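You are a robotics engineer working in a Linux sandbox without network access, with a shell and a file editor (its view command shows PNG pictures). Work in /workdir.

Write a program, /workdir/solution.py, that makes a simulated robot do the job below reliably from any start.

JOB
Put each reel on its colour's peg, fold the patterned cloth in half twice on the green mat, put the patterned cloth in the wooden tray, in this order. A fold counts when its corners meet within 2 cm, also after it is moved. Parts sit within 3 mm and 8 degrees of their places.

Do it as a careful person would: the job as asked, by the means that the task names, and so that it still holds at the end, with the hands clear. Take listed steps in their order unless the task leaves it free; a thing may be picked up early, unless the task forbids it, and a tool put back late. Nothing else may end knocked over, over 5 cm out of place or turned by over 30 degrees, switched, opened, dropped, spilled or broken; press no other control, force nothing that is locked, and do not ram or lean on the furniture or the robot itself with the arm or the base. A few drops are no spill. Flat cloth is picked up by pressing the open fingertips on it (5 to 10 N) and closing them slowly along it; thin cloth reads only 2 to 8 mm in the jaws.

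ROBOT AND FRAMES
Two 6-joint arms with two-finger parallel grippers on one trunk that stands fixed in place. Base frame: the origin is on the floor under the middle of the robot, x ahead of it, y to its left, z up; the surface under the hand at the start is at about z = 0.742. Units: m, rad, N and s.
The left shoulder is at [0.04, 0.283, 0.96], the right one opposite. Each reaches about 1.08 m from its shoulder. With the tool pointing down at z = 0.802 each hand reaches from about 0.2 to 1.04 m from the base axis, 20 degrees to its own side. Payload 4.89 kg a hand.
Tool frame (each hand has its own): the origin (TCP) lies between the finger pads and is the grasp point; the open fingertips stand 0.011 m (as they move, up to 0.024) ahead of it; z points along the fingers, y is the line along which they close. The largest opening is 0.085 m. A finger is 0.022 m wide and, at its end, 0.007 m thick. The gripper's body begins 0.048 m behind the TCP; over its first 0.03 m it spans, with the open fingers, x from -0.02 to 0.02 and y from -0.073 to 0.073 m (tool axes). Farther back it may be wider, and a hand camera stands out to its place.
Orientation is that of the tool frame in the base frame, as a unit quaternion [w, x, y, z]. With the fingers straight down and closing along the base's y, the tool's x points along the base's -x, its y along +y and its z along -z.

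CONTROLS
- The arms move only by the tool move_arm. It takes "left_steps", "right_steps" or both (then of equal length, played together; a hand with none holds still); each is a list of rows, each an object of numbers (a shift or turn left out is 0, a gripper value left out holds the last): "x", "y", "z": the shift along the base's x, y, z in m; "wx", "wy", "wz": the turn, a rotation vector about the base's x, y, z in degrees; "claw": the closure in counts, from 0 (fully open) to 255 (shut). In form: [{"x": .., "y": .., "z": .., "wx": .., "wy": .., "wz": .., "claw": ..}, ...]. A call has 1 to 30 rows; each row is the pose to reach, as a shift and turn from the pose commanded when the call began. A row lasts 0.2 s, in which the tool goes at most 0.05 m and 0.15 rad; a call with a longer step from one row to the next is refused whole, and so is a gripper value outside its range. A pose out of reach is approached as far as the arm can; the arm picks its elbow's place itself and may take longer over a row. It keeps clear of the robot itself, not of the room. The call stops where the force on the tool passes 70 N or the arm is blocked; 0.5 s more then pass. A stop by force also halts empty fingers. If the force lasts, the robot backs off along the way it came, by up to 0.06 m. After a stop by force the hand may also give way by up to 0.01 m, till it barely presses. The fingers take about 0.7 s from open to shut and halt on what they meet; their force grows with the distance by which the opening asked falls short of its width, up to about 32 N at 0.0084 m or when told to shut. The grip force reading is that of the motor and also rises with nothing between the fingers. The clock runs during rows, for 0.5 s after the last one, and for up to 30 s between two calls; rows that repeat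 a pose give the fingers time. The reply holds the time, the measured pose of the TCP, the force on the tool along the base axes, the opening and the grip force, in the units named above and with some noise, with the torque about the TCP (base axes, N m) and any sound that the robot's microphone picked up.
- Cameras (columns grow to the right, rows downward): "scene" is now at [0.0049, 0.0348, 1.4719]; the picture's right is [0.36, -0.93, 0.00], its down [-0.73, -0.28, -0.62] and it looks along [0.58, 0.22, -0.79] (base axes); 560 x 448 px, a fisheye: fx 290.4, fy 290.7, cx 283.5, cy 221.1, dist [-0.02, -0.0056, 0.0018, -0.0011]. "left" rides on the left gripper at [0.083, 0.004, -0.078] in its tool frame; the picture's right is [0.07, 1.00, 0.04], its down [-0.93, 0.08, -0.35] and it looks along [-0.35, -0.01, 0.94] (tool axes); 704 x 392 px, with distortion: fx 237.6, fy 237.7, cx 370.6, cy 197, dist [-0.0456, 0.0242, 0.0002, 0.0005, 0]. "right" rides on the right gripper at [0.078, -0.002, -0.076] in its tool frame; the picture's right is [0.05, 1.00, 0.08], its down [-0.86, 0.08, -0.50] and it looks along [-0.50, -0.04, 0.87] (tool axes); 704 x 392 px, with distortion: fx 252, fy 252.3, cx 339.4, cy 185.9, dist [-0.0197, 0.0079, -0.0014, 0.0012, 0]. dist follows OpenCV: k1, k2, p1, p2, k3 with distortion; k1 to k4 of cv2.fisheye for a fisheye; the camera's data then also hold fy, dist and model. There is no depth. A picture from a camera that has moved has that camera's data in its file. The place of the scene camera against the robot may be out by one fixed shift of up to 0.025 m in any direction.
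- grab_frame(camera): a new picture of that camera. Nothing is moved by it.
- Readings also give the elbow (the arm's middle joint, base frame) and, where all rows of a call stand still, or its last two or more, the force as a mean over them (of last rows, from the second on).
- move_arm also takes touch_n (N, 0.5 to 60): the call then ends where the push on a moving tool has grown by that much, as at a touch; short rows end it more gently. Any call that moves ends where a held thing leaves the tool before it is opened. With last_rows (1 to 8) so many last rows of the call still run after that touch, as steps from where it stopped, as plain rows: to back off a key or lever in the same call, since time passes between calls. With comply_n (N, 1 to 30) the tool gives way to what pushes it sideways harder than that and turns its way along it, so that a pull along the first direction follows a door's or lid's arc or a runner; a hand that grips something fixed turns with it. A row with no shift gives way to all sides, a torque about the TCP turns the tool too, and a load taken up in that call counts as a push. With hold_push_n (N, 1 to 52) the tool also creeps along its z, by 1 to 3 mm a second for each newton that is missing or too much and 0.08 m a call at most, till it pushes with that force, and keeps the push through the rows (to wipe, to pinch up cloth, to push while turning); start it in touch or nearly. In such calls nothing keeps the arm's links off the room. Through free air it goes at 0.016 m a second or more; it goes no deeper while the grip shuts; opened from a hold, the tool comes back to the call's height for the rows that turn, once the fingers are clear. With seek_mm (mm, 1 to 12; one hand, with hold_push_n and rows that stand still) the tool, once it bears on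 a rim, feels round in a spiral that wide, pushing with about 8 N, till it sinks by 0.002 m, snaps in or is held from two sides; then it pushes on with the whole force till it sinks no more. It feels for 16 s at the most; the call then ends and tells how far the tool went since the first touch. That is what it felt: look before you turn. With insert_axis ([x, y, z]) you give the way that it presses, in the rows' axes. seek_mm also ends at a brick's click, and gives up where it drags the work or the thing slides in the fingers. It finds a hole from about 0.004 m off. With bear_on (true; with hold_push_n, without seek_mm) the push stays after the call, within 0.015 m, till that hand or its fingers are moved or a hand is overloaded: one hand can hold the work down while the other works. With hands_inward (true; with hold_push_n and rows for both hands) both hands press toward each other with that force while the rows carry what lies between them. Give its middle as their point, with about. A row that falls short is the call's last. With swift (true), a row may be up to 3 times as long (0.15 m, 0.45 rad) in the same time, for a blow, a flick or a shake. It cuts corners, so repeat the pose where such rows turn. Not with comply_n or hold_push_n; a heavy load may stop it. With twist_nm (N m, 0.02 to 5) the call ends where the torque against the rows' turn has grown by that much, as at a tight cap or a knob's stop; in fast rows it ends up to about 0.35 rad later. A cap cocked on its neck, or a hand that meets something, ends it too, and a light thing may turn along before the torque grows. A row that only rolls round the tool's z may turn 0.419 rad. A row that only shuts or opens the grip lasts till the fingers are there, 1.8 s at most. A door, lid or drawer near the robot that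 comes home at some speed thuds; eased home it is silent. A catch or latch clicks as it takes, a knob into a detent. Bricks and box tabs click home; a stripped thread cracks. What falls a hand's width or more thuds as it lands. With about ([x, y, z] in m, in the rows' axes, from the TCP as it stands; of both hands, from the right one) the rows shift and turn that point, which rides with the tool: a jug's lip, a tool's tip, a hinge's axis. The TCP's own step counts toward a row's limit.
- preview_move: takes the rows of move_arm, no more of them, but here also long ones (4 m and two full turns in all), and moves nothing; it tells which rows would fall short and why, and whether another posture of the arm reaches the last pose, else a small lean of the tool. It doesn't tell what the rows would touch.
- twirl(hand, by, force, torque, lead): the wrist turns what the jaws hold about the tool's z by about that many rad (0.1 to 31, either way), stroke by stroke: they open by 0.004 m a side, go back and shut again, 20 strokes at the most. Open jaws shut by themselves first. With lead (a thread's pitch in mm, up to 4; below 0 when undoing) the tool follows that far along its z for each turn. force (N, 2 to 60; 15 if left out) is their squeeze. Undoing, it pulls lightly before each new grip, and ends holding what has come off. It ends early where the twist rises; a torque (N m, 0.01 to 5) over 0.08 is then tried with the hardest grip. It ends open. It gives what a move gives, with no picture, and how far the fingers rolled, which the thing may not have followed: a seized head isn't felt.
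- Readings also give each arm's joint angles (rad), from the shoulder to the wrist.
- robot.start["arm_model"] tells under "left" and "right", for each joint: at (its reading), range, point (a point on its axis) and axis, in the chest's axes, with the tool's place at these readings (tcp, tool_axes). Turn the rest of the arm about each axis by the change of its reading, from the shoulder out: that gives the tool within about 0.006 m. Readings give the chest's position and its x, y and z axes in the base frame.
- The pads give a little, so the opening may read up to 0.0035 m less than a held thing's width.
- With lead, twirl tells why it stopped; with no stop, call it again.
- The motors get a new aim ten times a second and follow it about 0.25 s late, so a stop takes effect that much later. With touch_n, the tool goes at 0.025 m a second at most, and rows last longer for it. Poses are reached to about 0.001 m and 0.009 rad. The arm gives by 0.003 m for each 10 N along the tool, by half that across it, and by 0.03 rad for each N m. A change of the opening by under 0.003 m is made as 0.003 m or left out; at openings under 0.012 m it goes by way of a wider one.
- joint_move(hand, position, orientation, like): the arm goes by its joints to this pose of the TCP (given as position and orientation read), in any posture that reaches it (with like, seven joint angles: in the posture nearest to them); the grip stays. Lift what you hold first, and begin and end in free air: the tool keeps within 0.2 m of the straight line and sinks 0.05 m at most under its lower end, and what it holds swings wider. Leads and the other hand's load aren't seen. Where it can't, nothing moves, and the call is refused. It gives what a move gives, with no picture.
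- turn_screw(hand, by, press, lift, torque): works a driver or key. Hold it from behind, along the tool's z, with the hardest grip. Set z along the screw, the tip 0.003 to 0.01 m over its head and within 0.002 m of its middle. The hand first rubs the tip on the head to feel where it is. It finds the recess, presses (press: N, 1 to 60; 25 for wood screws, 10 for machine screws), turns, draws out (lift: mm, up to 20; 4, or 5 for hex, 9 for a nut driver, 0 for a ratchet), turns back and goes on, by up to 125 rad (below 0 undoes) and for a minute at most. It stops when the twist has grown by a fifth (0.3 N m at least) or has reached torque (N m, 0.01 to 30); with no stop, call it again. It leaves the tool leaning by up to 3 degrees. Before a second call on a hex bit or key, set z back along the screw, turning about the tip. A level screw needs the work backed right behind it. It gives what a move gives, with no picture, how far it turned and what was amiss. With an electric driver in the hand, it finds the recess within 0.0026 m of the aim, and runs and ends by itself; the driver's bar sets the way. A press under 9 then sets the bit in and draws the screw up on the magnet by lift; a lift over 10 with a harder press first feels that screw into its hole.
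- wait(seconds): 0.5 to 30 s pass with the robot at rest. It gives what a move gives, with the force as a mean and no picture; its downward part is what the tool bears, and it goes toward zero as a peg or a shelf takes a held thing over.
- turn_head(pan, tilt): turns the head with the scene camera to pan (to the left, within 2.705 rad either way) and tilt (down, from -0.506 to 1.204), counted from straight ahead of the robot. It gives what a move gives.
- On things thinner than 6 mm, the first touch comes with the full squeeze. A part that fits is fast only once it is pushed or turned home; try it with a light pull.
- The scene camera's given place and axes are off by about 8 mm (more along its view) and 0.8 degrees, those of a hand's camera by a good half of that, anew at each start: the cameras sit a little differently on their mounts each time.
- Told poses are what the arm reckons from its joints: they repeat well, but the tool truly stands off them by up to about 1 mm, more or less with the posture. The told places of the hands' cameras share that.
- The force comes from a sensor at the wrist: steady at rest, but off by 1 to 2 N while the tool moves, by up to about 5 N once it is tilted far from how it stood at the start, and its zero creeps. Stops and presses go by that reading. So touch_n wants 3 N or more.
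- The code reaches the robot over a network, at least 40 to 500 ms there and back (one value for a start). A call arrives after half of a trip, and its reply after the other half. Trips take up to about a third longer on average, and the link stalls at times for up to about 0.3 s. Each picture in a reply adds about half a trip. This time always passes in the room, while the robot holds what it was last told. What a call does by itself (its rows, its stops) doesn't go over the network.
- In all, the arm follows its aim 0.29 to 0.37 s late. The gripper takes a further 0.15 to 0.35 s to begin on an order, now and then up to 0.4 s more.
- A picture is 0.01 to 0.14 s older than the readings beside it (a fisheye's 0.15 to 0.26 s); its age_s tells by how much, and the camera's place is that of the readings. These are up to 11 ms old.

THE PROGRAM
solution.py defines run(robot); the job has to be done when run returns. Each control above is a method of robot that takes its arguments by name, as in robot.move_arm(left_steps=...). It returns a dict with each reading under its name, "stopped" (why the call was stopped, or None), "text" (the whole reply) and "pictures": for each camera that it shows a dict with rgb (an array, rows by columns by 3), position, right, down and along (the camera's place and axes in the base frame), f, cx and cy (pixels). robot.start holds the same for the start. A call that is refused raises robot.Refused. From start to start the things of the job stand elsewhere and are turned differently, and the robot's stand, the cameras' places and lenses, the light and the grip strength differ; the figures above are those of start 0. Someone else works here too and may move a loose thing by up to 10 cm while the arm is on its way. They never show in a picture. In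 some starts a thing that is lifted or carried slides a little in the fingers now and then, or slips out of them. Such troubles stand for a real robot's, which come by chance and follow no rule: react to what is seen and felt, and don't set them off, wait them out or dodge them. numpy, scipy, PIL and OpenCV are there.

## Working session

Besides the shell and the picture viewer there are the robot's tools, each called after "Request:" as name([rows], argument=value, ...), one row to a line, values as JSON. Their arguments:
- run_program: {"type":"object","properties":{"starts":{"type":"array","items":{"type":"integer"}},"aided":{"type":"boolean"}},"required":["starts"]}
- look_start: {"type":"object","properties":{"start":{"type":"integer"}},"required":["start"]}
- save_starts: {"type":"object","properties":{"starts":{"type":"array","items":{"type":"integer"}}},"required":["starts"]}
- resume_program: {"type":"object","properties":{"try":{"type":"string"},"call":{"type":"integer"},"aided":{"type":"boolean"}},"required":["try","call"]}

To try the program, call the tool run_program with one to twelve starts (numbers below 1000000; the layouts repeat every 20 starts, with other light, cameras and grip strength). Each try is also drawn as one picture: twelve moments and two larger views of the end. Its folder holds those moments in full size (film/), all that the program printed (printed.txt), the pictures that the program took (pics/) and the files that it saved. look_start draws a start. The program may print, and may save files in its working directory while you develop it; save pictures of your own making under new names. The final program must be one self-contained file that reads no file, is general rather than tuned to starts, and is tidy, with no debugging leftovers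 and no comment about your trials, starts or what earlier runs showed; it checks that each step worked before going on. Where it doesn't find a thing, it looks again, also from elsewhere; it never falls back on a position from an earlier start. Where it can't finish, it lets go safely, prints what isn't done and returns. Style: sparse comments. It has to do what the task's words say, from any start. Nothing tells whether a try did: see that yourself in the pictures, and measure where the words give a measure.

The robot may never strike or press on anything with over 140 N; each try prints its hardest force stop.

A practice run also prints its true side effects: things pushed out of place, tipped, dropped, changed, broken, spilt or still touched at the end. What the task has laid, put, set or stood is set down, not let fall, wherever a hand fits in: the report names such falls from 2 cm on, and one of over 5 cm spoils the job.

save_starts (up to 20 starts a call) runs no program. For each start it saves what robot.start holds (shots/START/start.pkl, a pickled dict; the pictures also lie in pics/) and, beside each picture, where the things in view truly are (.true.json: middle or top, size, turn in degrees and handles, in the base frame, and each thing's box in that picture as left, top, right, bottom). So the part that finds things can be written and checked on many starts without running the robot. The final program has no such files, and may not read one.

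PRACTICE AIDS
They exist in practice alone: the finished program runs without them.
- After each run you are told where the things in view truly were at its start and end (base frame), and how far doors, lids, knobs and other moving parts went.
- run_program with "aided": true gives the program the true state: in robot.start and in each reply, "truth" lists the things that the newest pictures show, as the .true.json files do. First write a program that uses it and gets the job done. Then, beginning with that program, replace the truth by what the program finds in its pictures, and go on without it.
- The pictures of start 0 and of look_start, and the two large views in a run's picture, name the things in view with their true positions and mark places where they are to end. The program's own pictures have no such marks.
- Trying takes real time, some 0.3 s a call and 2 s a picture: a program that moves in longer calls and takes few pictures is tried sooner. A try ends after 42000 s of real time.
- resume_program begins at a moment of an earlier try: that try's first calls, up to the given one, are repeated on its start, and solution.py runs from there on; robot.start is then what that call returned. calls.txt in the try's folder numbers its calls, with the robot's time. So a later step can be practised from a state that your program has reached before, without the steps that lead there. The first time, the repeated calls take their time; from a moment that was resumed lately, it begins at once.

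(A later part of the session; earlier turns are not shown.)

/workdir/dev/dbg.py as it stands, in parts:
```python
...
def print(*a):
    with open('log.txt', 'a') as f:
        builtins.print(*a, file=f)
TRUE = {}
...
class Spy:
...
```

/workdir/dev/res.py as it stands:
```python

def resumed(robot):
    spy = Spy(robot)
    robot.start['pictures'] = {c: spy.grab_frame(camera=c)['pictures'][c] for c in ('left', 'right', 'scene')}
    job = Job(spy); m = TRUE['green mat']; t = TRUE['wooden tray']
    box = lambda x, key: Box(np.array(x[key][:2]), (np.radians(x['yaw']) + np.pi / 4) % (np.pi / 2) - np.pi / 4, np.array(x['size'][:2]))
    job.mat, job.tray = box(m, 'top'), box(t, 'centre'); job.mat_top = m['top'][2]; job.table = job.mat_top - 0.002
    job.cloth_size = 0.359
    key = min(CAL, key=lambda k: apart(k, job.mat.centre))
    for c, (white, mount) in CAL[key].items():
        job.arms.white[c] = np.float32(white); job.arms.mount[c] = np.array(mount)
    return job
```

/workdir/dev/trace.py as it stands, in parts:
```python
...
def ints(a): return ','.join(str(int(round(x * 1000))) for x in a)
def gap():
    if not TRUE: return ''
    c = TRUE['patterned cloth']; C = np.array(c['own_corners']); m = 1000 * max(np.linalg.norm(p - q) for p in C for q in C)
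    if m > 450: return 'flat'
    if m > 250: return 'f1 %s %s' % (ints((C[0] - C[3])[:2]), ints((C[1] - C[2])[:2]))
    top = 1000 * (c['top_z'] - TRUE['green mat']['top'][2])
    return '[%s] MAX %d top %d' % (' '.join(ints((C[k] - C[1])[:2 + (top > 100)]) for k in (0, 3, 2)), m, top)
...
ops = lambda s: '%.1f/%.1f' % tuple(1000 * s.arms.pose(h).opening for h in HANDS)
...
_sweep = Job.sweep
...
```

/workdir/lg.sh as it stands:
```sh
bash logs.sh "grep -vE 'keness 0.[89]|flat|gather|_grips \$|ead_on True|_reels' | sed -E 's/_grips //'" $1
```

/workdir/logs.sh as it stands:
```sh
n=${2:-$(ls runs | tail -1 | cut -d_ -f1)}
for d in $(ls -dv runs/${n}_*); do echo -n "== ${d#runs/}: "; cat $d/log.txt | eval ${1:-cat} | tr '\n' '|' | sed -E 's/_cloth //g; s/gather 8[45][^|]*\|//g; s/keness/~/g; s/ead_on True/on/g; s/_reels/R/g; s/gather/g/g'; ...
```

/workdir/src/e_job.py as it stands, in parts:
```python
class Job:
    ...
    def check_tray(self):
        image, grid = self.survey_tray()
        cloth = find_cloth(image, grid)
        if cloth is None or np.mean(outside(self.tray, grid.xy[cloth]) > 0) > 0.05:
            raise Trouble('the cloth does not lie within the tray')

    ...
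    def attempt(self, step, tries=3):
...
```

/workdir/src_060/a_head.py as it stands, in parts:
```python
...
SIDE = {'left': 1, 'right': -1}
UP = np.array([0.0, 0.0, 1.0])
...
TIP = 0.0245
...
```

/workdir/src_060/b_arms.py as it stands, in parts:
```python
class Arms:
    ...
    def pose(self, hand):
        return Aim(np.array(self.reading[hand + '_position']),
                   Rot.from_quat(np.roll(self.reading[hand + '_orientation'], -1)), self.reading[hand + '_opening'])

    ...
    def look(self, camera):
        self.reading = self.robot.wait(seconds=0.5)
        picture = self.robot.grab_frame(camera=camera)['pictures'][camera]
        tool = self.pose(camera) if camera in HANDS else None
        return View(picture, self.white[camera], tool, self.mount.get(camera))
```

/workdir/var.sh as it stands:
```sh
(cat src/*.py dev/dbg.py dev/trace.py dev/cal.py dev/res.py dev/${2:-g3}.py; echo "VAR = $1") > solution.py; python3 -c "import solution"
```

Request:
run_program(starts=[1100,1205,1209,1214,1103,1011,1220,1222,1223,1232,1233,1235], aided=true)

```text
start 1100: the program ran to its end; ended at 301 s after 145 calls; force stops 0; side effects: none; picture: runs/061_start1100/film.png
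truly, at the start (base frame, m): blue thread reel middle [0.511, -0.238, 0.764], turned 43.0 degrees; yellow thread reel middle [0.513, -0.086, 0.764], turned -180.0 degrees; red thread reel middle [0.533, -0.286, 0.764], turned -100.0 degrees; patterned cloth middle [0.649, 0.188, 0.745], its own corners [[0.844, 0.025, 0.744], [0.814, 0.38, 0.744], [0.455, 0.352, 0.744], [0.485, -0.006, 0.744]], 100% lying open; green mat top [0.665, 0.164, 0.744], turned 87.0 degrees; order tray top [0.73, -0.232, 0.748], turned -92.0 degrees; wooden tray middle [0.73, -0.232, 0.758], turned -92.0 degrees; reel holder middle [0.453, -0.223, 0.764], turned -96.0 degrees
truly, at the end (base frame, m): blue thread reel middle [0.511, -0.238, 0.764], turned 43.0 degrees; yellow thread reel middle [0.513, -0.086, 0.764], turned -180.0 degrees; red thread reel middle [0.533, -0.286, 0.764], turned -100.0 degrees; patterned cloth middle [0.739, -0.24, 0.751], its own corners [[0.677, -0.133, 0.749], [0.674, -0.146, 0.748], [0.678, -0.144, 0.748], [0.677, -0.143, 0.749]], 22% lying open; green mat top [0.665, 0.164, 0.744], turned 87.0 degrees; order tray top [0.73, -0.232, 0.748], turned -92.0 degrees; wooden tray middle [0.73, -0.232, 0.758], turned -92.0 degrees; teal t-shirt middle [0.673, 0.628, 0.768], its own corners (two of the hem, then the upper outer ends) [[0.69, 0.619, 0.743], [0.659, 0.679, 0.744], [0.639, 0.716, 0.748], [0.736, 0.552, 0.743]], the middle of its top edge [0.678, 0.743, 0.744], 24% lying open; reel holder middle [0.453, -0.223, 0.764], turned -96.0 degrees

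start 1205: the program ran to its end; ended at 267 s after 145 calls; force stops 0; side effects: none; picture: runs/061_start1205/film.png
truly, at the start (base frame, m): blue thread reel middle [0.62, -0.15, 0.769], turned -14.0 degrees; yellow thread reel middle [0.698, -0.206, 0.769], turned 22.0 degrees; red thread reel middle [0.672, -0.262, 0.769], turned -8.0 degrees; patterned cloth middle [0.833, 0.081, 0.749], its own corners [[1.003, -0.107, 0.748], [1.023, 0.249, 0.748], [0.663, 0.27, 0.748], [0.643, -0.089, 0.748]], 100% lying open; green mat top [0.814, 0.082, 0.748], turned 84.0 degrees; order tray top [0.868, -0.332, 0.751], turned -85.0 degrees; reel holder middle [0.58, -0.289, 0.769], turned -108.0 degrees; glue bottle middle [0.649, 0.53, 0.834], turned -61.0 degrees
truly, at the end (base frame, m): blue thread reel middle [0.62, -0.15, 0.769], turned -14.0 degrees; yellow thread reel middle [0.698, -0.206, 0.769], turned 22.0 degrees; red thread reel middle [0.672, -0.262, 0.769], turned -8.0 degrees; patterned cloth middle [0.876, -0.341, 0.755], its own corners [[0.799, -0.256, 0.753], [0.797, -0.263, 0.752], [0.802, -0.242, 0.752], [0.798, -0.257, 0.752]], 22% lying open; green mat top [0.814, 0.082, 0.748], turned 84.0 degrees; order tray top [0.868, -0.332, 0.751], turned -85.0 degrees; glue bottle middle [0.649, 0.53, 0.834], turned -61.0 degrees; wooden tray middle [0.868, -0.332, 0.762], turned -85.0 degrees; teal t-shirt middle [0.848, 0.545, 0.772], its own corners (two of the hem, then the upper outer ends) [[0.865, 0.536, 0.747], [0.836, 0.597, 0.747], [0.818, 0.635, 0.751], [0.906, 0.466, 0.747]], the middle of its top edge [0.858, 0.66, 0.748], 24% lying open; spray bottle middle [1.034, 0.508, 0.881], turned -169.0 degrees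; reel holder middle [0.58, -0.289, 0.769], turned -108.0 degrees

start 1209: the program ran to its end; ended at 325 s after 149 calls; force stops 0; side effects: none; picture: runs/061_start1209/film.png
truly, at the start (base frame, m): blue thread reel middle [0.597, -0.213, 0.763], turned 74.0 degrees; yellow thread reel middle [0.635, -0.397, 0.763], turned -141.0 degrees; red thread reel middle [0.712, -0.254, 0.763], turned -41.0 degrees; patterned cloth middle [0.827, 0.021, 0.744], its own corners [[0.997, -0.167, 0.744], [1.018, 0.188, 0.744], [0.658, 0.211, 0.744], [0.637, -0.148, 0.744]], 100% lying open; green mat top [0.81, 0.024, 0.743], turned 84.0 degrees; order tray top [0.869, -0.354, 0.746], turned -91.0 degrees; reel holder middle [0.571, -0.346, 0.763], turned -95.0 degrees; wooden tray middle [0.869, -0.354, 0.756], turned -91.0 degrees
truly, at the end (base frame, m): blue thread reel middle [0.597, -0.213, 0.763], turned 74.0 degrees; yellow thread reel middle [0.635, -0.397, 0.763], turned -141.0 degrees; red thread reel middle [0.712, -0.254, 0.763], turned -41.0 degrees; patterned cloth middle [0.877, -0.358, 0.749], its own corners [[0.802, -0.261, 0.748], [0.81, -0.266, 0.746], [0.809, -0.265, 0.747], [0.816, -0.259, 0.747]], 23% lying open; green mat top [0.81, 0.024, 0.743], turned 84.0 degrees; order tray top [0.869, -0.354, 0.746], turned -91.0 degrees; glue bottle middle [0.647, 0.447, 0.829], turned -63.0 degrees; wooden tray middle [0.869, -0.354, 0.756], turned -91.0 degrees; teal t-shirt middle [0.847, 0.487, 0.767], its own corners (two of the hem, then the upper outer ends) [[0.864, 0.477, 0.743], [0.836, 0.539, 0.743], [0.818, 0.577, 0.747], [0.905, 0.407, 0.742]], the middle of its top edge [0.858, 0.601, 0.743], 24%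 lying open; spray bottle middle [1.042, 0.405, 0.876], turned -172.0 degrees

start 1214: the program ran to its end; ended at 345 s after 145 calls; force stops 0; side effects: none; picture: runs/061_start1214/film.png
truly, at the start (base frame, m): blue thread reel middle [0.665, -0.45, 0.759], turned 54.0 degrees; yellow thread reel middle [0.75, -0.246, 0.759], turned -2.0 degrees; red thread reel middle [0.747, -0.363, 0.759], turned -70.0 degrees; patterned cloth middle [0.871, 0.029, 0.739], its own corners [[1.057, -0.144, 0.739], [1.046, 0.213, 0.739], [0.686, 0.203, 0.739], [0.697, -0.157, 0.739]], 100% lying open; green mat top [0.845, 0.058, 0.738], turned 88.0 degrees; order tray top [0.964, -0.324, 0.741], turned -82.0 degrees; reel holder middle [0.648, -0.324, 0.759], turned -87.0 degrees
truly, at the end (base frame, m): blue thread reel middle [0.665, -0.45, 0.759], turned 54.0 degrees; yellow thread reel middle [0.75, -0.246, 0.759], turned -2.0 degrees; red thread reel middle [0.747, -0.363, 0.759], turned -70.0 degrees; patterned cloth middle [0.972, -0.328, 0.745], its own corners [[0.887, -0.242, 0.742], [0.895, -0.246, 0.741], [0.893, -0.242, 0.742], [0.896, -0.244, 0.742]], 22% lying open; green mat top [0.845, 0.058, 0.738], turned 88.0 degrees; order tray top [0.964, -0.324, 0.741], turned -82.0 degrees; glue bottle middle [0.653, 0.46, 0.824], turned -117.0 degrees; wooden tray middle [0.964, -0.324, 0.75], turned -82.0 degrees; teal t-shirt middle [0.845, 0.522, 0.762], its own corners (two of the hem, then the upper outer ends) [[0.862, 0.514, 0.737], [0.829, 0.573, 0.738], [0.809, 0.61, 0.742], [0.909, 0.447, 0.737]], the middle of its top edge [0.847, 0.637, 0.738], 24% lying open; spray bottle middle [1.039, 0.449, 0.871], turned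 -45.0 degrees; reel holder middle [0.648, -0.324, 0.759], turned -87.0 degrees

start 1103: the program ran to its end; ended at 359 s after 145 calls; force stops 0; side effects: none; picture: runs/061_start1103/film.png
truly, at the start (base frame, m): blue thread reel middle [0.664, -0.271, 0.755], turned 95.0 degrees; yellow thread reel middle [0.63, -0.125, 0.755], turned -1.0 degrees; red thread reel middle [0.651, -0.188, 0.755], turned 104.0 degrees; patterned cloth middle [0.785, 0.15, 0.736], its own corners [[0.971, -0.022, 0.735], [0.96, 0.334, 0.735], [0.6, 0.324, 0.735], [0.612, -0.036, 0.735]], 100% lying open; green mat top [0.765, 0.145, 0.735], turned 92.0 degrees; order tray top [0.861, -0.249, 0.738], turned -99.0 degrees; reel holder middle [0.59, -0.267, 0.755], turned -78.0 degrees; wooden tray middle [0.861, -0.249, 0.748], turned -99.0 degrees
truly, at the end (base frame, m): blue thread reel middle [0.664, -0.271, 0.755], turned 95.0 degrees; yellow thread reel middle [0.63, -0.125, 0.755], turned -1.0 degrees; red thread reel middle [0.651, -0.188, 0.755], turned 104.0 degrees; patterned cloth middle [0.873, -0.26, 0.741], its own corners [[0.818, -0.15, 0.739], [0.826, -0.155, 0.738], [0.84, -0.148, 0.739], [0.824, -0.152, 0.739]], 24% lying open; green mat top [0.765, 0.145, 0.735], turned 92.0 degrees; order tray top [0.861, -0.249, 0.738], turned -99.0 degrees; wooden tray middle [0.861, -0.249, 0.748], turned -99.0 degrees; teal t-shirt middle [0.734, 0.608, 0.759], its own corners (two of the hem, then the upper outer ends) [[0.752, 0.601, 0.734], [0.715, 0.658, 0.734], [0.692, 0.693, 0.738], [0.803, 0.538, 0.734]], the middle of its top edge [0.728, 0.723, 0.734], 24% lying open; reel holder middle [0.59, -0.267, 0.755], turned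 -78.0 degrees; glue bottle middle [1.026, 0.523, 0.82], turned -136.0 degrees

start 1011: the program ran to its end; ended at 320 s after 145 calls; force stops 0; side effects: none; picture: runs/061_start1011/film.png
truly, at the start (base frame, m): blue thread reel middle [0.537, -0.279, 0.761], turned 87.0 degrees; yellow thread reel middle [0.49, -0.426, 0.761], turned 171.0 degrees; red thread reel middle [0.517, -0.359, 0.761], turned -63.0 degrees; patterned cloth middle [0.656, 0.022, 0.743], its own corners [[0.828, -0.165, 0.742], [0.845, 0.191, 0.742], [0.485, 0.209, 0.742], [0.469, -0.15, 0.742]], 100% lying open; green mat top [0.664, 0.051, 0.742], turned 85.0 degrees; order tray top [0.7, -0.332, 0.745], turned -99.0 degrees; reel holder middle [0.437, -0.323, 0.761], turned -95.0 degrees; wooden tray middle [0.7, -0.332, 0.756], turned -99.0 degrees
truly, at the end (base frame, m): blue thread reel middle [0.537, -0.279, 0.761], turned 87.0 degrees; yellow thread reel middle [0.49, -0.426, 0.761], turned 171.0 degrees; red thread reel middle [0.517, -0.359, 0.761], turned -63.0 degrees; patterned cloth middle [0.706, -0.337, 0.749], its own corners [[0.662, -0.227, 0.747], [0.651, -0.237, 0.745], [0.645, -0.237, 0.746], [0.664, -0.231, 0.746]], 21% lying open; green mat top [0.664, 0.051, 0.742], turned 85.0 degrees; order tray top [0.7, -0.332, 0.745], turned -99.0 degrees; wooden tray middle [0.7, -0.332, 0.756], turned -99.0 degrees; teal t-shirt middle [0.693, 0.515, 0.766], its own corners (two of the hem, then the upper outer ends) [[0.71, 0.505, 0.741], [0.681, 0.566, 0.741], [0.663, 0.604, 0.745], [0.752, 0.436, 0.741]], the middle of its top edge [0.702, 0.629, 0.741], 24% lying open; glue bottle middle [1.014, -0.38, 0.827], turned 54.0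 degrees; reel holder middle [0.437, -0.323, 0.761], turned -95.0 degrees

start 1220: the program ran to its end; ended at 300 s after 145 calls; force stops 0; side effects: none; picture: runs/061_start1220/film.png
truly, at the start (base frame, m): blue thread reel middle [0.511, -0.238, 0.764], turned 43.0 degrees; yellow thread reel middle [0.513, -0.086, 0.764], turned -180.0 degrees; red thread reel middle [0.533, -0.286, 0.764], turned -100.0 degrees; patterned cloth middle [0.649, 0.188, 0.745], its own corners [[0.844, 0.025, 0.744], [0.814, 0.38, 0.744], [0.455, 0.352, 0.744], [0.485, -0.006, 0.744]], 100% lying open; green mat top [0.665, 0.164, 0.744], turned 87.0 degrees; order tray top [0.73, -0.232, 0.748], turned -92.0 degrees; reel holder middle [0.453, -0.223, 0.764], turned -96.0 degrees; wooden tray middle [0.73, -0.232, 0.758], turned -92.0 degrees
truly, at the end (base frame, m): blue thread reel middle [0.511, -0.238, 0.764], turned 43.0 degrees; yellow thread reel middle [0.513, -0.086, 0.764], turned -180.0 degrees; red thread reel middle [0.533, -0.286, 0.764], turned -100.0 degrees; patterned cloth middle [0.741, -0.239, 0.751], its own corners [[0.673, -0.142, 0.749], [0.683, -0.139, 0.748], [0.689, -0.134, 0.748], [0.683, -0.141, 0.749]], 22% lying open; green mat top [0.665, 0.164, 0.744], turned 87.0 degrees; order tray top [0.73, -0.232, 0.748], turned -92.0 degrees; wooden tray middle [0.73, -0.232, 0.758], turned -92.0 degrees; teal t-shirt middle [0.673, 0.628, 0.768], its own corners (two of the hem, then the upper outer ends) [[0.691, 0.619, 0.743], [0.659, 0.679, 0.744], [0.639, 0.716, 0.748], [0.736, 0.552, 0.743]], the middle of its top edge [0.678, 0.742, 0.744], 24% lying open; reel holder middle [0.453, -0.223, 0.764], turned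 -96.0 degrees

start 1222: the program ran to its end; ended at 313 s after 145 calls; force stops 0; side effects: none; picture: runs/061_start1222/film.png
truly, at the start (base frame, m): blue thread reel middle [0.515, -0.459, 0.754], turned 160.0 degrees; yellow thread reel middle [0.506, -0.198, 0.754], turned -67.0 degrees; red thread reel middle [0.552, -0.338, 0.754], turned -175.0 degrees; patterned cloth middle [0.733, 0.011, 0.736], its own corners [[0.907, -0.173, 0.735], [0.92, 0.183, 0.735], [0.56, 0.198, 0.735], [0.547, -0.162, 0.735]], 100% lying open; green mat top [0.72, 0.036, 0.735], turned 85.0 degrees; order tray top [0.751, -0.361, 0.738], turned -94.0 degrees; reel holder middle [0.49, -0.328, 0.754], turned -83.0 degrees; wooden tray middle [0.751, -0.361, 0.749], turned -94.0 degrees
truly, at the end (base frame, m): blue thread reel middle [0.515, -0.459, 0.754], turned 160.0 degrees; yellow thread reel middle [0.506, -0.198, 0.754], turned -67.0 degrees; red thread reel middle [0.552, -0.338, 0.754], turned -175.0 degrees; patterned cloth middle [0.759, -0.365, 0.741], its own corners [[0.695, -0.264, 0.742], [0.694, -0.267, 0.739], [0.69, -0.269, 0.739], [0.699, -0.269, 0.74]], 23% lying open; green mat top [0.72, 0.036, 0.735], turned 85.0 degrees; order tray top [0.751, -0.361, 0.738], turned -94.0 degrees; wooden tray middle [0.751, -0.361, 0.749], turned -94.0 degrees; teal t-shirt middle [0.745, 0.499, 0.759], its own corners (two of the hem, then the upper outer ends) [[0.762, 0.49, 0.734], [0.733, 0.551, 0.735], [0.714, 0.589, 0.739], [0.805, 0.421, 0.734]], the middle of its top edge [0.754, 0.614, 0.735], 24% lying open; spray bottle middle [0.964, 0.41, 0.868], turned -167.0 degrees; reel holder middle [0.49, -0.328, 0.754],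 turned -83.0 degrees

start 1223: the program ran to its end; ended at 281 s after 145 calls; force stops 0; side effects: none; picture: runs/061_start1223/film.png
truly, at the start (base frame, m): blue thread reel middle [0.664, -0.271, 0.755], turned 95.0 degrees; yellow thread reel middle [0.63, -0.125, 0.755], turned -1.0 degrees; red thread reel middle [0.651, -0.188, 0.755], turned 104.0 degrees; patterned cloth middle [0.785, 0.15, 0.736], its own corners [[0.971, -0.022, 0.735], [0.96, 0.334, 0.735], [0.6, 0.324, 0.735], [0.612, -0.036, 0.735]], 100% lying open; green mat top [0.765, 0.145, 0.735], turned 92.0 degrees; order tray top [0.861, -0.249, 0.738], turned -99.0 degrees; reel holder middle [0.59, -0.267, 0.755], turned -78.0 degrees; wooden tray middle [0.861, -0.249, 0.748], turned -99.0 degrees
truly, at the end (base frame, m): blue thread reel middle [0.664, -0.271, 0.755], turned 95.0 degrees; yellow thread reel middle [0.63, -0.125, 0.755], turned -1.0 degrees; red thread reel middle [0.651, -0.188, 0.755], turned 104.0 degrees; patterned cloth middle [0.869, -0.26, 0.742], its own corners [[0.806, -0.157, 0.74], [0.818, -0.16, 0.738], [0.818, -0.157, 0.739], [0.82, -0.154, 0.739]], 23% lying open; green mat top [0.765, 0.145, 0.735], turned 92.0 degrees; order tray top [0.861, -0.249, 0.738], turned -99.0 degrees; wooden tray middle [0.861, -0.249, 0.748], turned -99.0 degrees; teal t-shirt middle [0.734, 0.608, 0.759], its own corners (two of the hem, then the upper outer ends) [[0.752, 0.601, 0.734], [0.715, 0.658, 0.734], [0.692, 0.693, 0.738], [0.803, 0.538, 0.734]], the middle of its top edge [0.728, 0.723, 0.734], 24% lying open; reel holder middle [0.59, -0.267, 0.755], turned -78.0 degrees; glue bottle middle [1.026, 0.523, 0.82], turned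 -136.0 degrees

start 1232: the program ran to its end; ended at 325 s after 145 calls; force stops 0; side effects: none; picture: runs/061_start1232/film.png
truly, at the start (base frame, m): blue thread reel middle [0.557, -0.378, 0.763], turned -26.0 degrees; yellow thread reel middle [0.588, -0.118, 0.763], turned 122.0 degrees; red thread reel middle [0.619, -0.188, 0.763], turned -146.0 degrees; patterned cloth middle [0.701, 0.127, 0.743], its own corners [[0.87, -0.063, 0.743], [0.893, 0.293, 0.743], [0.534, 0.318, 0.743], [0.51, -0.041, 0.743]], 100% lying open; green mat top [0.728, 0.125, 0.743], turned 85.0 degrees; order tray top [0.787, -0.276, 0.746], turned -102.0 degrees; wooden tray middle [0.787, -0.276, 0.755], turned -102.0 degrees; reel holder middle [0.506, -0.244, 0.763], turned -106.0 degrees
truly, at the end (base frame, m): blue thread reel middle [0.557, -0.378, 0.763], turned -26.0 degrees; yellow thread reel middle [0.588, -0.118, 0.763], turned 122.0 degrees; red thread reel middle [0.619, -0.188, 0.763], turned -146.0 degrees; patterned cloth middle [0.792, -0.288, 0.75], its own corners [[0.745, -0.18, 0.747], [0.747, -0.187, 0.746], [0.753, -0.175, 0.746], [0.751, -0.181, 0.747]], 22% lying open; green mat top [0.728, 0.125, 0.743], turned 85.0 degrees; order tray top [0.787, -0.276, 0.746], turned -102.0 degrees; wooden tray middle [0.787, -0.276, 0.755], turned -102.0 degrees; teal t-shirt middle [0.757, 0.588, 0.766], its own corners (two of the hem, then the upper outer ends) [[0.774, 0.579, 0.742], [0.745, 0.64, 0.742], [0.726, 0.678, 0.746], [0.816, 0.51, 0.742]], the middle of its top edge [0.766, 0.703, 0.742], 24% lying open; glue bottle middle [1.091, -0.118, 0.828], turned 82.0 degrees; spray bottle middle [0.978, 0.532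, 0.876], turned 102.0 degrees; reel holder middle [0.506, -0.244, 0.763], turned -106.0 degrees

start 1233: the program ran to its end; ended at 290 s after 145 calls; force stops 0; side effects: none; picture: runs/061_start1233/film.png
truly, at the start (base frame, m): blue thread reel middle [0.512, -0.167, 0.76], turned 139.0 degrees; yellow thread reel middle [0.515, -0.294, 0.76], turned -11.0 degrees; red thread reel middle [0.486, -0.4, 0.76], turned 39.0 degrees; patterned cloth middle [0.703, 0.082, 0.742], its own corners [[0.893, -0.086, 0.742], [0.874, 0.269, 0.742], [0.515, 0.252, 0.742], [0.533, -0.107, 0.742]], 100% lying open; green mat top [0.683, 0.089, 0.742], turned 85.0 degrees; order tray top [0.69, -0.302, 0.745], turned -97.0 degrees; reel holder middle [0.45, -0.286, 0.76], turned -101.0 degrees; wooden tray middle [0.69, -0.302, 0.754], turned -97.0 degrees
truly, at the end (base frame, m): blue thread reel middle [0.512, -0.167, 0.76], turned 139.0 degrees; yellow thread reel middle [0.515, -0.294, 0.76], turned -11.0 degrees; red thread reel middle [0.486, -0.4, 0.76], turned 39.0 degrees; patterned cloth middle [0.703, -0.306, 0.748], its own corners [[0.661, -0.193, 0.746], [0.656, -0.203, 0.745], [0.654, -0.198, 0.745], [0.658, -0.195, 0.745]], 23% lying open; green mat top [0.683, 0.089, 0.742], turned 85.0 degrees; order tray top [0.69, -0.302, 0.745], turned -97.0 degrees; wooden tray middle [0.69, -0.302, 0.754], turned -97.0 degrees; teal t-shirt middle [0.714, 0.552, 0.765], its own corners (two of the hem, then the upper outer ends) [[0.731, 0.542, 0.741], [0.702, 0.604, 0.741], [0.684, 0.642, 0.745], [0.773, 0.473, 0.74]], the middle of its top edge [0.724, 0.666, 0.741], 24% lying open; spray bottle middle [1.009, -0.379,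 0.874], turned -51.0 degrees; reel holder middle [0.45, -0.286, 0.76], turned -101.0 degrees

start 1235: the program ran to its end; ended at 327 s after 145 calls; force stops 0; side effects: none; picture: runs/061_start1235/film.png
truly, at the start (base frame, m): blue thread reel middle [0.622, -0.242, 0.767], turned 71.0 degrees; yellow thread reel middle [0.612, -0.454, 0.767], turned -54.0 degrees; red thread reel middle [0.575, -0.333, 0.767], turned 160.0 degrees; patterned cloth middle [0.718, 0.052, 0.748], its own corners [[0.901, -0.124, 0.748], [0.896, 0.232, 0.748], [0.536, 0.23, 0.748], [0.541, -0.13, 0.748]], 100% lying open; green mat top [0.69, 0.032, 0.747], turned 86.0 degrees; order tray top [0.8, -0.365, 0.751], turned -108.0 degrees; reel holder middle [0.468, -0.339, 0.767], turned -106.0 degrees; wooden tray middle [0.8, -0.365, 0.761], turned -108.0 degrees
truly, at the end (base frame, m): blue thread reel middle [0.622, -0.242, 0.767], turned 71.0 degrees; yellow thread reel middle [0.612, -0.454, 0.767], turned -54.0 degrees; red thread reel middle [0.575, -0.333, 0.767], turned 160.0 degrees; patterned cloth middle [0.801, -0.37, 0.755], its own corners [[0.751, -0.265, 0.752], [0.757, -0.272, 0.751], [0.754, -0.264, 0.751], [0.774, -0.256, 0.752]], 22% lying open; green mat top [0.69, 0.032, 0.747], turned 86.0 degrees; order tray top [0.8, -0.365, 0.751], turned -108.0 degrees; wooden tray middle [0.8, -0.365, 0.761], turned -108.0 degrees; teal t-shirt middle [0.709, 0.496, 0.771], its own corners (two of the hem, then the upper outer ends) [[0.726, 0.487, 0.747], [0.696, 0.548, 0.747], [0.676, 0.585, 0.751], [0.77, 0.419, 0.746]], the middle of its top edge [0.716, 0.611, 0.747], 24% lying open
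```

```bash
cd /workdir && bash lg.sh | cut -d'|' -f3-
```

```text
174,298,172,295 0.96 f1 0,3 -6,-6|err -1,3|173,165,171,144 0.94 [11,-5 11,-9 -1,7] MAX 20 top 29|133,184,158,172 0.94 [5,11 9,11 -7,-1] MAX 20 top 24|urn_up 85.3/1.7|END [11,10 13,6 -6,0] MAX 19 top 32|
177,281,176,306 0.96 f1 0,8 -1,4|err -3,-4|182,177,173,150 0.96 [31,16 28,10 21,10] MAX 34 top 22|147,179,169,177 0.95 [-12,33 -7,29 -7,22] MAX 35 top 22|urn_up 85.2/2.0|END [3,13 3,3 4,2] MAX 13 top 25|
177,290,179,309 0.95 f1 2,4 3,7|err -1,-1|192,184,175,143 0.93 [-1,10 1,4 12,-8] MAX 22 top 20|144,188,176,177 0.93 [-9,2 -2,2 12,9] MAX 22 top 19|urn_up 85.3/1.4|END [-8,5 -2,3 14,7] MAX 22 top 19|
171,311,180,296 0.96 f1 -3,1 4,-2|err 0,4|174,189,179,137 0.93 [7,0 10,-1 23,-6] MAX 23 top 27|130,175,185,178 0.95 [0,7 0,9 5,23] MAX 23 top 25|urn_up 85.3/2.0|END [2,7 1,6 5,21] MAX 21 top 25|
164,302,182,297 0.95 f1 -4,13 -2,-1|err 2,3|189,168,175,159 0.94 [4,10 8,-5 2,0] MAX 15 top 22|155,187,160,173 0.95 [-11,2 3,9 0,2] MAX 15 top 22|urn_up 85.3/2.0|END [-8,5 6,7 -1,1] MAX 14 top 24|
174,280,175,309 0.96 f1 4,7 -2,0|err 1,-5|173,170,173,156 0.96 [6,4 4,-3 5,1] MAX 7 top 23|153,175,161,178 0.94 [-5,5 2,3 -2,4] MAX 7 top 23|urn_up 85.1/1.7|END [-8,4 1,2 -2,4] MAX 9 top 24|
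169,294,177,289 0.97 f1 2,3 4,4|err 0,1|185,177,175,143 0.96 [0,6 1,0 9,-6] MAX 15 top 21|140,183,177,177 0.94 [-7,-1 0,0 6,8] MAX 15 top 22|urn_up 85.1/1.9|END [-10,-3 0,-2 6,5] MAX 17 top 23|
171,298,177,288 0.96 f1 -3,9 -5,-3|err -1,3|180,176,172,151 0.96 [6,0 8,-8 3,1] MAX 11 top 21|150,181,167,177 0.94 [0,6 8,7 -1,2] MAX 10 top 21|urn_up 85.3/2.2|END [1,3 5,-2 -4,-2] MAX 9 top 24|
174,281,171,293 0.96 f1 -1,7 -2,-2|err -1,-1|183,173,172,148 0.95 [4,9 5,2 4,0] MAX 9 top 15|150,180,168,177 0.94 [-8,6 -1,5 0,4] MAX 10 top 15|urn_up 85.3/2.1|END [-12,3 2,6 0,3] MAX 14 top 23|
172,307,175,295 0.97 f1 1,2 0,-4|err 0,3|174,169,173,143 0.95 [12,-1 12,-5 16,-5] MAX 16 top 19|137,173,167,174 0.95 [3,11 7,11 7,15] MAX 16 top 20|urn_up 85.2/2.1|END [-2,7 4,6 6,12] MAX 13 top 23|
174,315,179,293 0.96 f1 1,-2 0,-5|err 1,6|177,174,174,147 0.95 [10,2 8,3 4,3] MAX 10 top 18|140,179,173,178 0.94 [-2,10 -2,9 -3,5] MAX 10 top 19|urn_up 85.3/1.9|END [5,10 2,8 -2,5] MAX 11 top 19|
170,275,185,304 0.95 f1 -1,2 -10,-8|err -2,-4|175,180,171,145 0.95 [15,2 16,-3 1,7] MAX 18 top 21|137,178,174,175 0.94 [1,13 7,13 -6,3] MAX 16 top 19|urn_up 85.2/1.6|END [-6,7 17,16 -3,8] MAX 24 top 28|
```

```bash
cd /workdir && cat > dev/h8.py <<'EOF'

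_lik = Job.likeness
def likeness(self, hand, spot):
    if hand == 'left' and 'flat' not in gap() and self.arms.pose('left').opening < 0.08: TRUE['tag'] = ('L', 0, spot + (0, 0.02, 0))
    r = _lik(self, hand, spot); TRUE.pop('tag', 0)
    return r
Job.likeness = likeness
def fail():
    import traceback; print([l.strip()[:90] for l in traceback.format_exc().split('\n') if l.strip()[:1] not in '~^F'][-3:])
def corners(): return np.array(TRUE['patterned cloth']['own_corners'])
def snap(job, tag, hand='left'):
    p = job.arms.pose(hand); TRUE['tag'] = (tag, 0, p.pos + p.rot.apply(UP * TIP) + (0, 0.02 * SIDE[hand], 0)); job.arms.look(hand); TRUE.pop('tag')
def reach(job):
    p = job.arms.pose('left'); d = np.linalg.norm(corners() - p.pos - p.rot.apply(UP * TIP), axis=1)
    return ints(d[[0, 3, 2]] - d[1]) + '/' + ints(d[1:2])
PH = {'on': False}
def sweep(self, grips, yaw, *st):
    if PH['on'] and len(grips) == 2 and st[0][:3] == (0, 0.025, 0): print('G', gap(), ops(self)); snap(self, 'A')
    _sweep(self, grips, yaw, *st)
    if PH['on'] and len(grips) == 2:
        if st[-1][0] == 0.29: snap(self, 'B'); print('H', reach(self))
        if st[-1][1] == 0.014: snap(self, 'C'); print('L', gap()[:-7])
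Job.sweep = sweep
def run(robot):
    job = Job(Spy(robot)) if robot.start['t'] < 1 else resumed(robot)
    steps = (job.get_bearings, job.fold_first, job.turn_half) if robot.start['t'] < 1 else ()
    try:
        for step in steps: job.attempt(step)
        PH['on'] = True
        job.attempt(job.fold_second)
        PH['on'] = False
        job.attempt(job.turn_quarter); job.attempt(job.trail_into_tray); job.check_tray()
        print('END', gap())
    except Exception: fail()
EOF
bash var.sh 0 h8
```

```text
(no output)
```

Request:
run_program(starts=[1100,1205,1103,1011,1220,1235,1232,1209], aided=true)

```text
start 1100: the program ran to its end; ended at 314 s after 145 calls; force stops 0; side effects: none; picture: runs/062_start1100/film.png
truly, at the start (base frame, m): blue thread reel middle [0.511, -0.238, 0.764], turned 43.0 degrees; yellow thread reel middle [0.513, -0.086, 0.764], turned -180.0 degrees; red thread reel middle [0.533, -0.286, 0.764], turned -100.0 degrees; patterned cloth middle [0.649, 0.188, 0.745], its own corners [[0.844, 0.025, 0.744], [0.814, 0.38, 0.744], [0.455, 0.352, 0.744], [0.485, -0.006, 0.744]], 100% lying open; green mat top [0.665, 0.164, 0.744], turned 87.0 degrees; order tray top [0.73, -0.232, 0.748], turned -92.0 degrees; wooden tray middle [0.73, -0.232, 0.758], turned -92.0 degrees; reel holder middle [0.453, -0.223, 0.764], turned -96.0 degrees
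truly, at the end (base frame, m): blue thread reel middle [0.511, -0.238, 0.764], turned 43.0 degrees; yellow thread reel middle [0.513, -0.086, 0.764], turned -180.0 degrees; red thread reel middle [0.533, -0.286, 0.764], turned -100.0 degrees; patterned cloth middle [0.74, -0.239, 0.751], its own corners [[0.673, -0.141, 0.749], [0.677, -0.136, 0.748], [0.684, -0.134, 0.748], [0.683, -0.143, 0.749]], 23% lying open; green mat top [0.665, 0.164, 0.744], turned 87.0 degrees; order tray top [0.73, -0.232, 0.748], turned -92.0 degrees; wooden tray middle [0.73, -0.232, 0.758], turned -92.0 degrees; teal t-shirt middle [0.673, 0.628, 0.768], its own corners (two of the hem, then the upper outer ends) [[0.69, 0.619, 0.743], [0.659, 0.679, 0.744], [0.639, 0.716, 0.748], [0.736, 0.552, 0.743]], the middle of its top edge [0.678, 0.743, 0.744], 24% lying open; reel holder middle [0.453, -0.223, 0.764], turned -96.0 degrees

start 1205: the program ran to its end; ended at 276 s after 145 calls; force stops 0; side effects: none; picture: runs/062_start1205/film.png
truly, at the start (base frame, m): blue thread reel middle [0.62, -0.15, 0.769], turned -14.0 degrees; yellow thread reel middle [0.698, -0.206, 0.769], turned 22.0 degrees; red thread reel middle [0.672, -0.262, 0.769], turned -8.0 degrees; patterned cloth middle [0.833, 0.081, 0.749], its own corners [[1.003, -0.107, 0.748], [1.023, 0.249, 0.748], [0.663, 0.27, 0.748], [0.643, -0.089, 0.748]], 100% lying open; green mat top [0.814, 0.082, 0.748], turned 84.0 degrees; order tray top [0.868, -0.332, 0.751], turned -85.0 degrees; reel holder middle [0.58, -0.289, 0.769], turned -108.0 degrees; glue bottle middle [0.649, 0.53, 0.834], turned -61.0 degrees
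truly, at the end (base frame, m): blue thread reel middle [0.62, -0.15, 0.769], turned -14.0 degrees; yellow thread reel middle [0.698, -0.206, 0.769], turned 22.0 degrees; red thread reel middle [0.672, -0.262, 0.769], turned -8.0 degrees; patterned cloth middle [0.879, -0.329, 0.754], its own corners [[0.798, -0.244, 0.753], [0.813, -0.234, 0.752], [0.813, -0.229, 0.752], [0.802, -0.243, 0.752]], 23% lying open; green mat top [0.814, 0.082, 0.748], turned 84.0 degrees; order tray top [0.868, -0.332, 0.751], turned -85.0 degrees; glue bottle middle [0.649, 0.53, 0.834], turned -61.0 degrees; wooden tray middle [0.868, -0.332, 0.762], turned -85.0 degrees; teal t-shirt middle [0.848, 0.545, 0.772], its own corners (two of the hem, then the upper outer ends) [[0.865, 0.536, 0.747], [0.836, 0.597, 0.747], [0.818, 0.635, 0.751], [0.906, 0.466, 0.747]], the middle of its top edge [0.858, 0.66, 0.748], 24% lying open; spray bottle middle [1.034, 0.508, 0.881], turned -169.0 degrees; reel holder middle [0.58, -0.289, 0.769], turned -108.0 degrees

start 1103: the program ran to its end; ended at 354 s after 145 calls; force stops 0; side effects: none; picture: runs/062_start1103/film.png
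truly, at the start (base frame, m): blue thread reel middle [0.664, -0.271, 0.755], turned 95.0 degrees; yellow thread reel middle [0.63, -0.125, 0.755], turned -1.0 degrees; red thread reel middle [0.651, -0.188, 0.755], turned 104.0 degrees; patterned cloth middle [0.785, 0.15, 0.736], its own corners [[0.971, -0.022, 0.735], [0.96, 0.334, 0.735], [0.6, 0.324, 0.735], [0.612, -0.036, 0.735]], 100% lying open; green mat top [0.765, 0.145, 0.735], turned 92.0 degrees; order tray top [0.861, -0.249, 0.738], turned -99.0 degrees; reel holder middle [0.59, -0.267, 0.755], turned -78.0 degrees; wooden tray middle [0.861, -0.249, 0.748], turned -99.0 degrees
truly, at the end (base frame, m): blue thread reel middle [0.664, -0.271, 0.755], turned 95.0 degrees; yellow thread reel middle [0.63, -0.125, 0.755], turned -1.0 degrees; red thread reel middle [0.651, -0.188, 0.755], turned 104.0 degrees; patterned cloth middle [0.87, -0.254, 0.741], its own corners [[0.821, -0.149, 0.741], [0.809, -0.152, 0.738], [0.809, -0.15, 0.739], [0.836, -0.148, 0.74]], 23% lying open; green mat top [0.765, 0.145, 0.735], turned 92.0 degrees; order tray top [0.861, -0.249, 0.738], turned -99.0 degrees; wooden tray middle [0.861, -0.249, 0.748], turned -99.0 degrees; teal t-shirt middle [0.734, 0.608, 0.759], its own corners (two of the hem, then the upper outer ends) [[0.752, 0.601, 0.734], [0.715, 0.658, 0.734], [0.692, 0.693, 0.738], [0.803, 0.538, 0.734]], the middle of its top edge [0.728, 0.723, 0.734], 24% lying open; reel holder middle [0.59, -0.267, 0.755], turned -78.0 degrees; glue bottle middle [1.026, 0.523, 0.82], turned -136.0 degrees

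start 1011: the program ran to its end; ended at 320 s after 145 calls; force stops 0; side effects: none; picture: runs/062_start1011/film.png
truly, at the start (base frame, m): blue thread reel middle [0.537, -0.279, 0.761], turned 87.0 degrees; yellow thread reel middle [0.49, -0.426, 0.761], turned 171.0 degrees; red thread reel middle [0.517, -0.359, 0.761], turned -63.0 degrees; patterned cloth middle [0.656, 0.022, 0.743], its own corners [[0.828, -0.165, 0.742], [0.845, 0.191, 0.742], [0.485, 0.209, 0.742], [0.469, -0.15, 0.742]], 100% lying open; green mat top [0.664, 0.051, 0.742], turned 85.0 degrees; order tray top [0.7, -0.332, 0.745], turned -99.0 degrees; reel holder middle [0.437, -0.323, 0.761], turned -95.0 degrees; wooden tray middle [0.7, -0.332, 0.756], turned -99.0 degrees
truly, at the end (base frame, m): blue thread reel middle [0.537, -0.279, 0.761], turned 87.0 degrees; yellow thread reel middle [0.49, -0.426, 0.761], turned 171.0 degrees; red thread reel middle [0.517, -0.359, 0.761], turned -63.0 degrees; patterned cloth middle [0.707, -0.334, 0.749], its own corners [[0.654, -0.231, 0.747], [0.653, -0.239, 0.745], [0.645, -0.232, 0.746], [0.646, -0.237, 0.746]], 21% lying open; green mat top [0.664, 0.051, 0.742], turned 85.0 degrees; order tray top [0.7, -0.332, 0.745], turned -99.0 degrees; wooden tray middle [0.7, -0.332, 0.756], turned -99.0 degrees; teal t-shirt middle [0.693, 0.515, 0.766], its own corners (two of the hem, then the upper outer ends) [[0.71, 0.505, 0.741], [0.681, 0.566, 0.741], [0.663, 0.604, 0.745], [0.752, 0.436, 0.741]], the middle of its top edge [0.702, 0.629, 0.741], 24% lying open; glue bottle middle [1.014, -0.38, 0.827], turned 54.0 degrees; reel holder middle [0.437, -0.323, 0.761], turned -95.0 degrees

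start 1220: the program ran to its end; ended at 308 s after 145 calls; force stops 0; side effects: none; picture: runs/062_start1220/film.png
truly, at the start (base frame, m): blue thread reel middle [0.511, -0.238, 0.764], turned 43.0 degrees; yellow thread reel middle [0.513, -0.086, 0.764], turned -180.0 degrees; red thread reel middle [0.533, -0.286, 0.764], turned -100.0 degrees; patterned cloth middle [0.649, 0.188, 0.745], its own corners [[0.844, 0.025, 0.744], [0.814, 0.38, 0.744], [0.455, 0.352, 0.744], [0.485, -0.006, 0.744]], 100% lying open; green mat top [0.665, 0.164, 0.744], turned 87.0 degrees; order tray top [0.73, -0.232, 0.748], turned -92.0 degrees; reel holder middle [0.453, -0.223, 0.764], turned -96.0 degrees; wooden tray middle [0.73, -0.232, 0.758], turned -92.0 degrees
truly, at the end (base frame, m): blue thread reel middle [0.511, -0.238, 0.764], turned 43.0 degrees; yellow thread reel middle [0.513, -0.086, 0.764], turned -180.0 degrees; red thread reel middle [0.533, -0.286, 0.764], turned -100.0 degrees; patterned cloth middle [0.737, -0.241, 0.75], its own corners [[0.672, -0.141, 0.749], [0.676, -0.147, 0.748], [0.675, -0.14, 0.748], [0.669, -0.145, 0.749]], 23% lying open; green mat top [0.665, 0.164, 0.744], turned 87.0 degrees; order tray top [0.73, -0.232, 0.748], turned -92.0 degrees; wooden tray middle [0.73, -0.232, 0.758], turned -92.0 degrees; teal t-shirt middle [0.673, 0.628, 0.768], its own corners (two of the hem, then the upper outer ends) [[0.691, 0.619, 0.743], [0.659, 0.679, 0.744], [0.639, 0.716, 0.748], [0.736, 0.552, 0.743]], the middle of its top edge [0.678, 0.742, 0.744], 24% lying open; reel holder middle [0.453, -0.223, 0.764], turned -96.0 degrees

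start 1235: the program ran to its end; ended at 317 s after 145 calls; force stops 0; side effects: none; picture: runs/062_start1235/film.png
truly, at the start (base frame, m): blue thread reel middle [0.622, -0.242, 0.767], turned 71.0 degrees; yellow thread reel middle [0.612, -0.454, 0.767], turned -54.0 degrees; red thread reel middle [0.575, -0.333, 0.767], turned 160.0 degrees; patterned cloth middle [0.718, 0.052, 0.748], its own corners [[0.901, -0.124, 0.748], [0.896, 0.232, 0.748], [0.536, 0.23, 0.748], [0.541, -0.13, 0.748]], 100% lying open; green mat top [0.69, 0.032, 0.747], turned 86.0 degrees; order tray top [0.8, -0.365, 0.751], turned -108.0 degrees; reel holder middle [0.468, -0.339, 0.767], turned -106.0 degrees; wooden tray middle [0.8, -0.365, 0.761], turned -108.0 degrees
truly, at the end (base frame, m): blue thread reel middle [0.622, -0.242, 0.767], turned 71.0 degrees; yellow thread reel middle [0.612, -0.454, 0.767], turned -54.0 degrees; red thread reel middle [0.575, -0.333, 0.767], turned 160.0 degrees; patterned cloth middle [0.807, -0.369, 0.754], its own corners [[0.768, -0.253, 0.752], [0.765, -0.264, 0.751], [0.768, -0.261, 0.751], [0.77, -0.255, 0.752]], 23% lying open; green mat top [0.69, 0.032, 0.747], turned 86.0 degrees; order tray top [0.8, -0.365, 0.751], turned -108.0 degrees; wooden tray middle [0.8, -0.365, 0.761], turned -108.0 degrees; teal t-shirt middle [0.709, 0.496, 0.771], its own corners (two of the hem, then the upper outer ends) [[0.726, 0.487, 0.747], [0.696, 0.548, 0.747], [0.676, 0.585, 0.751], [0.77, 0.419, 0.746]], the middle of its top edge [0.716, 0.611, 0.747], 24% lying open

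start 1232: the program ran to its end; ended at 330 s after 145 calls; force stops 0; side effects: none; picture: runs/062_start1232/film.png
truly, at the start (base frame, m): blue thread reel middle [0.557, -0.378, 0.763], turned -26.0 degrees; yellow thread reel middle [0.588, -0.118, 0.763], turned 122.0 degrees; red thread reel middle [0.619, -0.188, 0.763], turned -146.0 degrees; patterned cloth middle [0.701, 0.127, 0.743], its own corners [[0.87, -0.063, 0.743], [0.893, 0.293, 0.743], [0.534, 0.318, 0.743], [0.51, -0.041, 0.743]], 100% lying open; green mat top [0.728, 0.125, 0.743], turned 85.0 degrees; order tray top [0.787, -0.276, 0.746], turned -102.0 degrees; wooden tray middle [0.787, -0.276, 0.755], turned -102.0 degrees; reel holder middle [0.506, -0.244, 0.763], turned -106.0 degrees
truly, at the end (base frame, m): blue thread reel middle [0.557, -0.378, 0.763], turned -26.0 degrees; yellow thread reel middle [0.588, -0.118, 0.763], turned 122.0 degrees; red thread reel middle [0.619, -0.188, 0.763], turned -146.0 degrees; patterned cloth middle [0.797, -0.279, 0.749], its own corners [[0.756, -0.167, 0.747], [0.743, -0.177, 0.746], [0.753, -0.171, 0.746], [0.763, -0.168, 0.747]], 22% lying open; green mat top [0.728, 0.125, 0.743], turned 85.0 degrees; order tray top [0.787, -0.276, 0.746], turned -102.0 degrees; wooden tray middle [0.787, -0.276, 0.755], turned -102.0 degrees; teal t-shirt middle [0.757, 0.588, 0.766], its own corners (two of the hem, then the upper outer ends) [[0.774, 0.579, 0.742], [0.745, 0.64, 0.742], [0.726, 0.678, 0.746], [0.816, 0.51, 0.742]], the middle of its top edge [0.766, 0.703, 0.742], 24% lying open; glue bottle middle [1.091, -0.118, 0.828], turned 82.0 degrees; spray bottle middle [0.978, 0.532, 0.876], turned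 102.0 degrees; reel holder middle [0.506, -0.244, 0.763], turned -106.0 degrees

start 1209: the program ran to its end; ended at 325 s after 149 calls; force stops 0; side effects: none; picture: runs/062_start1209/film.png
truly, at the start (base frame, m): blue thread reel middle [0.597, -0.213, 0.763], turned 74.0 degrees; yellow thread reel middle [0.635, -0.397, 0.763], turned -141.0 degrees; red thread reel middle [0.712, -0.254, 0.763], turned -41.0 degrees; patterned cloth middle [0.827, 0.021, 0.744], its own corners [[0.997, -0.167, 0.744], [1.018, 0.188, 0.744], [0.658, 0.211, 0.744], [0.637, -0.148, 0.744]], 100% lying open; green mat top [0.81, 0.024, 0.743], turned 84.0 degrees; order tray top [0.869, -0.354, 0.746], turned -91.0 degrees; reel holder middle [0.571, -0.346, 0.763], turned -95.0 degrees; wooden tray middle [0.869, -0.354, 0.756], turned -91.0 degrees
truly, at the end (base frame, m): blue thread reel middle [0.597, -0.213, 0.763], turned 74.0 degrees; yellow thread reel middle [0.635, -0.397, 0.763], turned -141.0 degrees; red thread reel middle [0.712, -0.254, 0.763], turned -41.0 degrees; patterned cloth middle [0.878, -0.361, 0.75], its own corners [[0.806, -0.259, 0.747], [0.818, -0.272, 0.746], [0.823, -0.264, 0.747], [0.804, -0.265, 0.746]], 23% lying open; green mat top [0.81, 0.024, 0.743], turned 84.0 degrees; order tray top [0.869, -0.354, 0.746], turned -91.0 degrees; glue bottle middle [0.647, 0.447, 0.829], turned -63.0 degrees; wooden tray middle [0.869, -0.354, 0.756], turned -91.0 degrees; teal t-shirt middle [0.847, 0.487, 0.767], its own corners (two of the hem, then the upper outer ends) [[0.864, 0.477, 0.743], [0.836, 0.539, 0.743], [0.818, 0.577, 0.747], [0.905, 0.407, 0.742]], the middle of its top edge [0.858, 0.601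, 0.743], 24% lying open; spray bottle middle [1.042, 0.405, 0.876], turned -172.0 degrees
```

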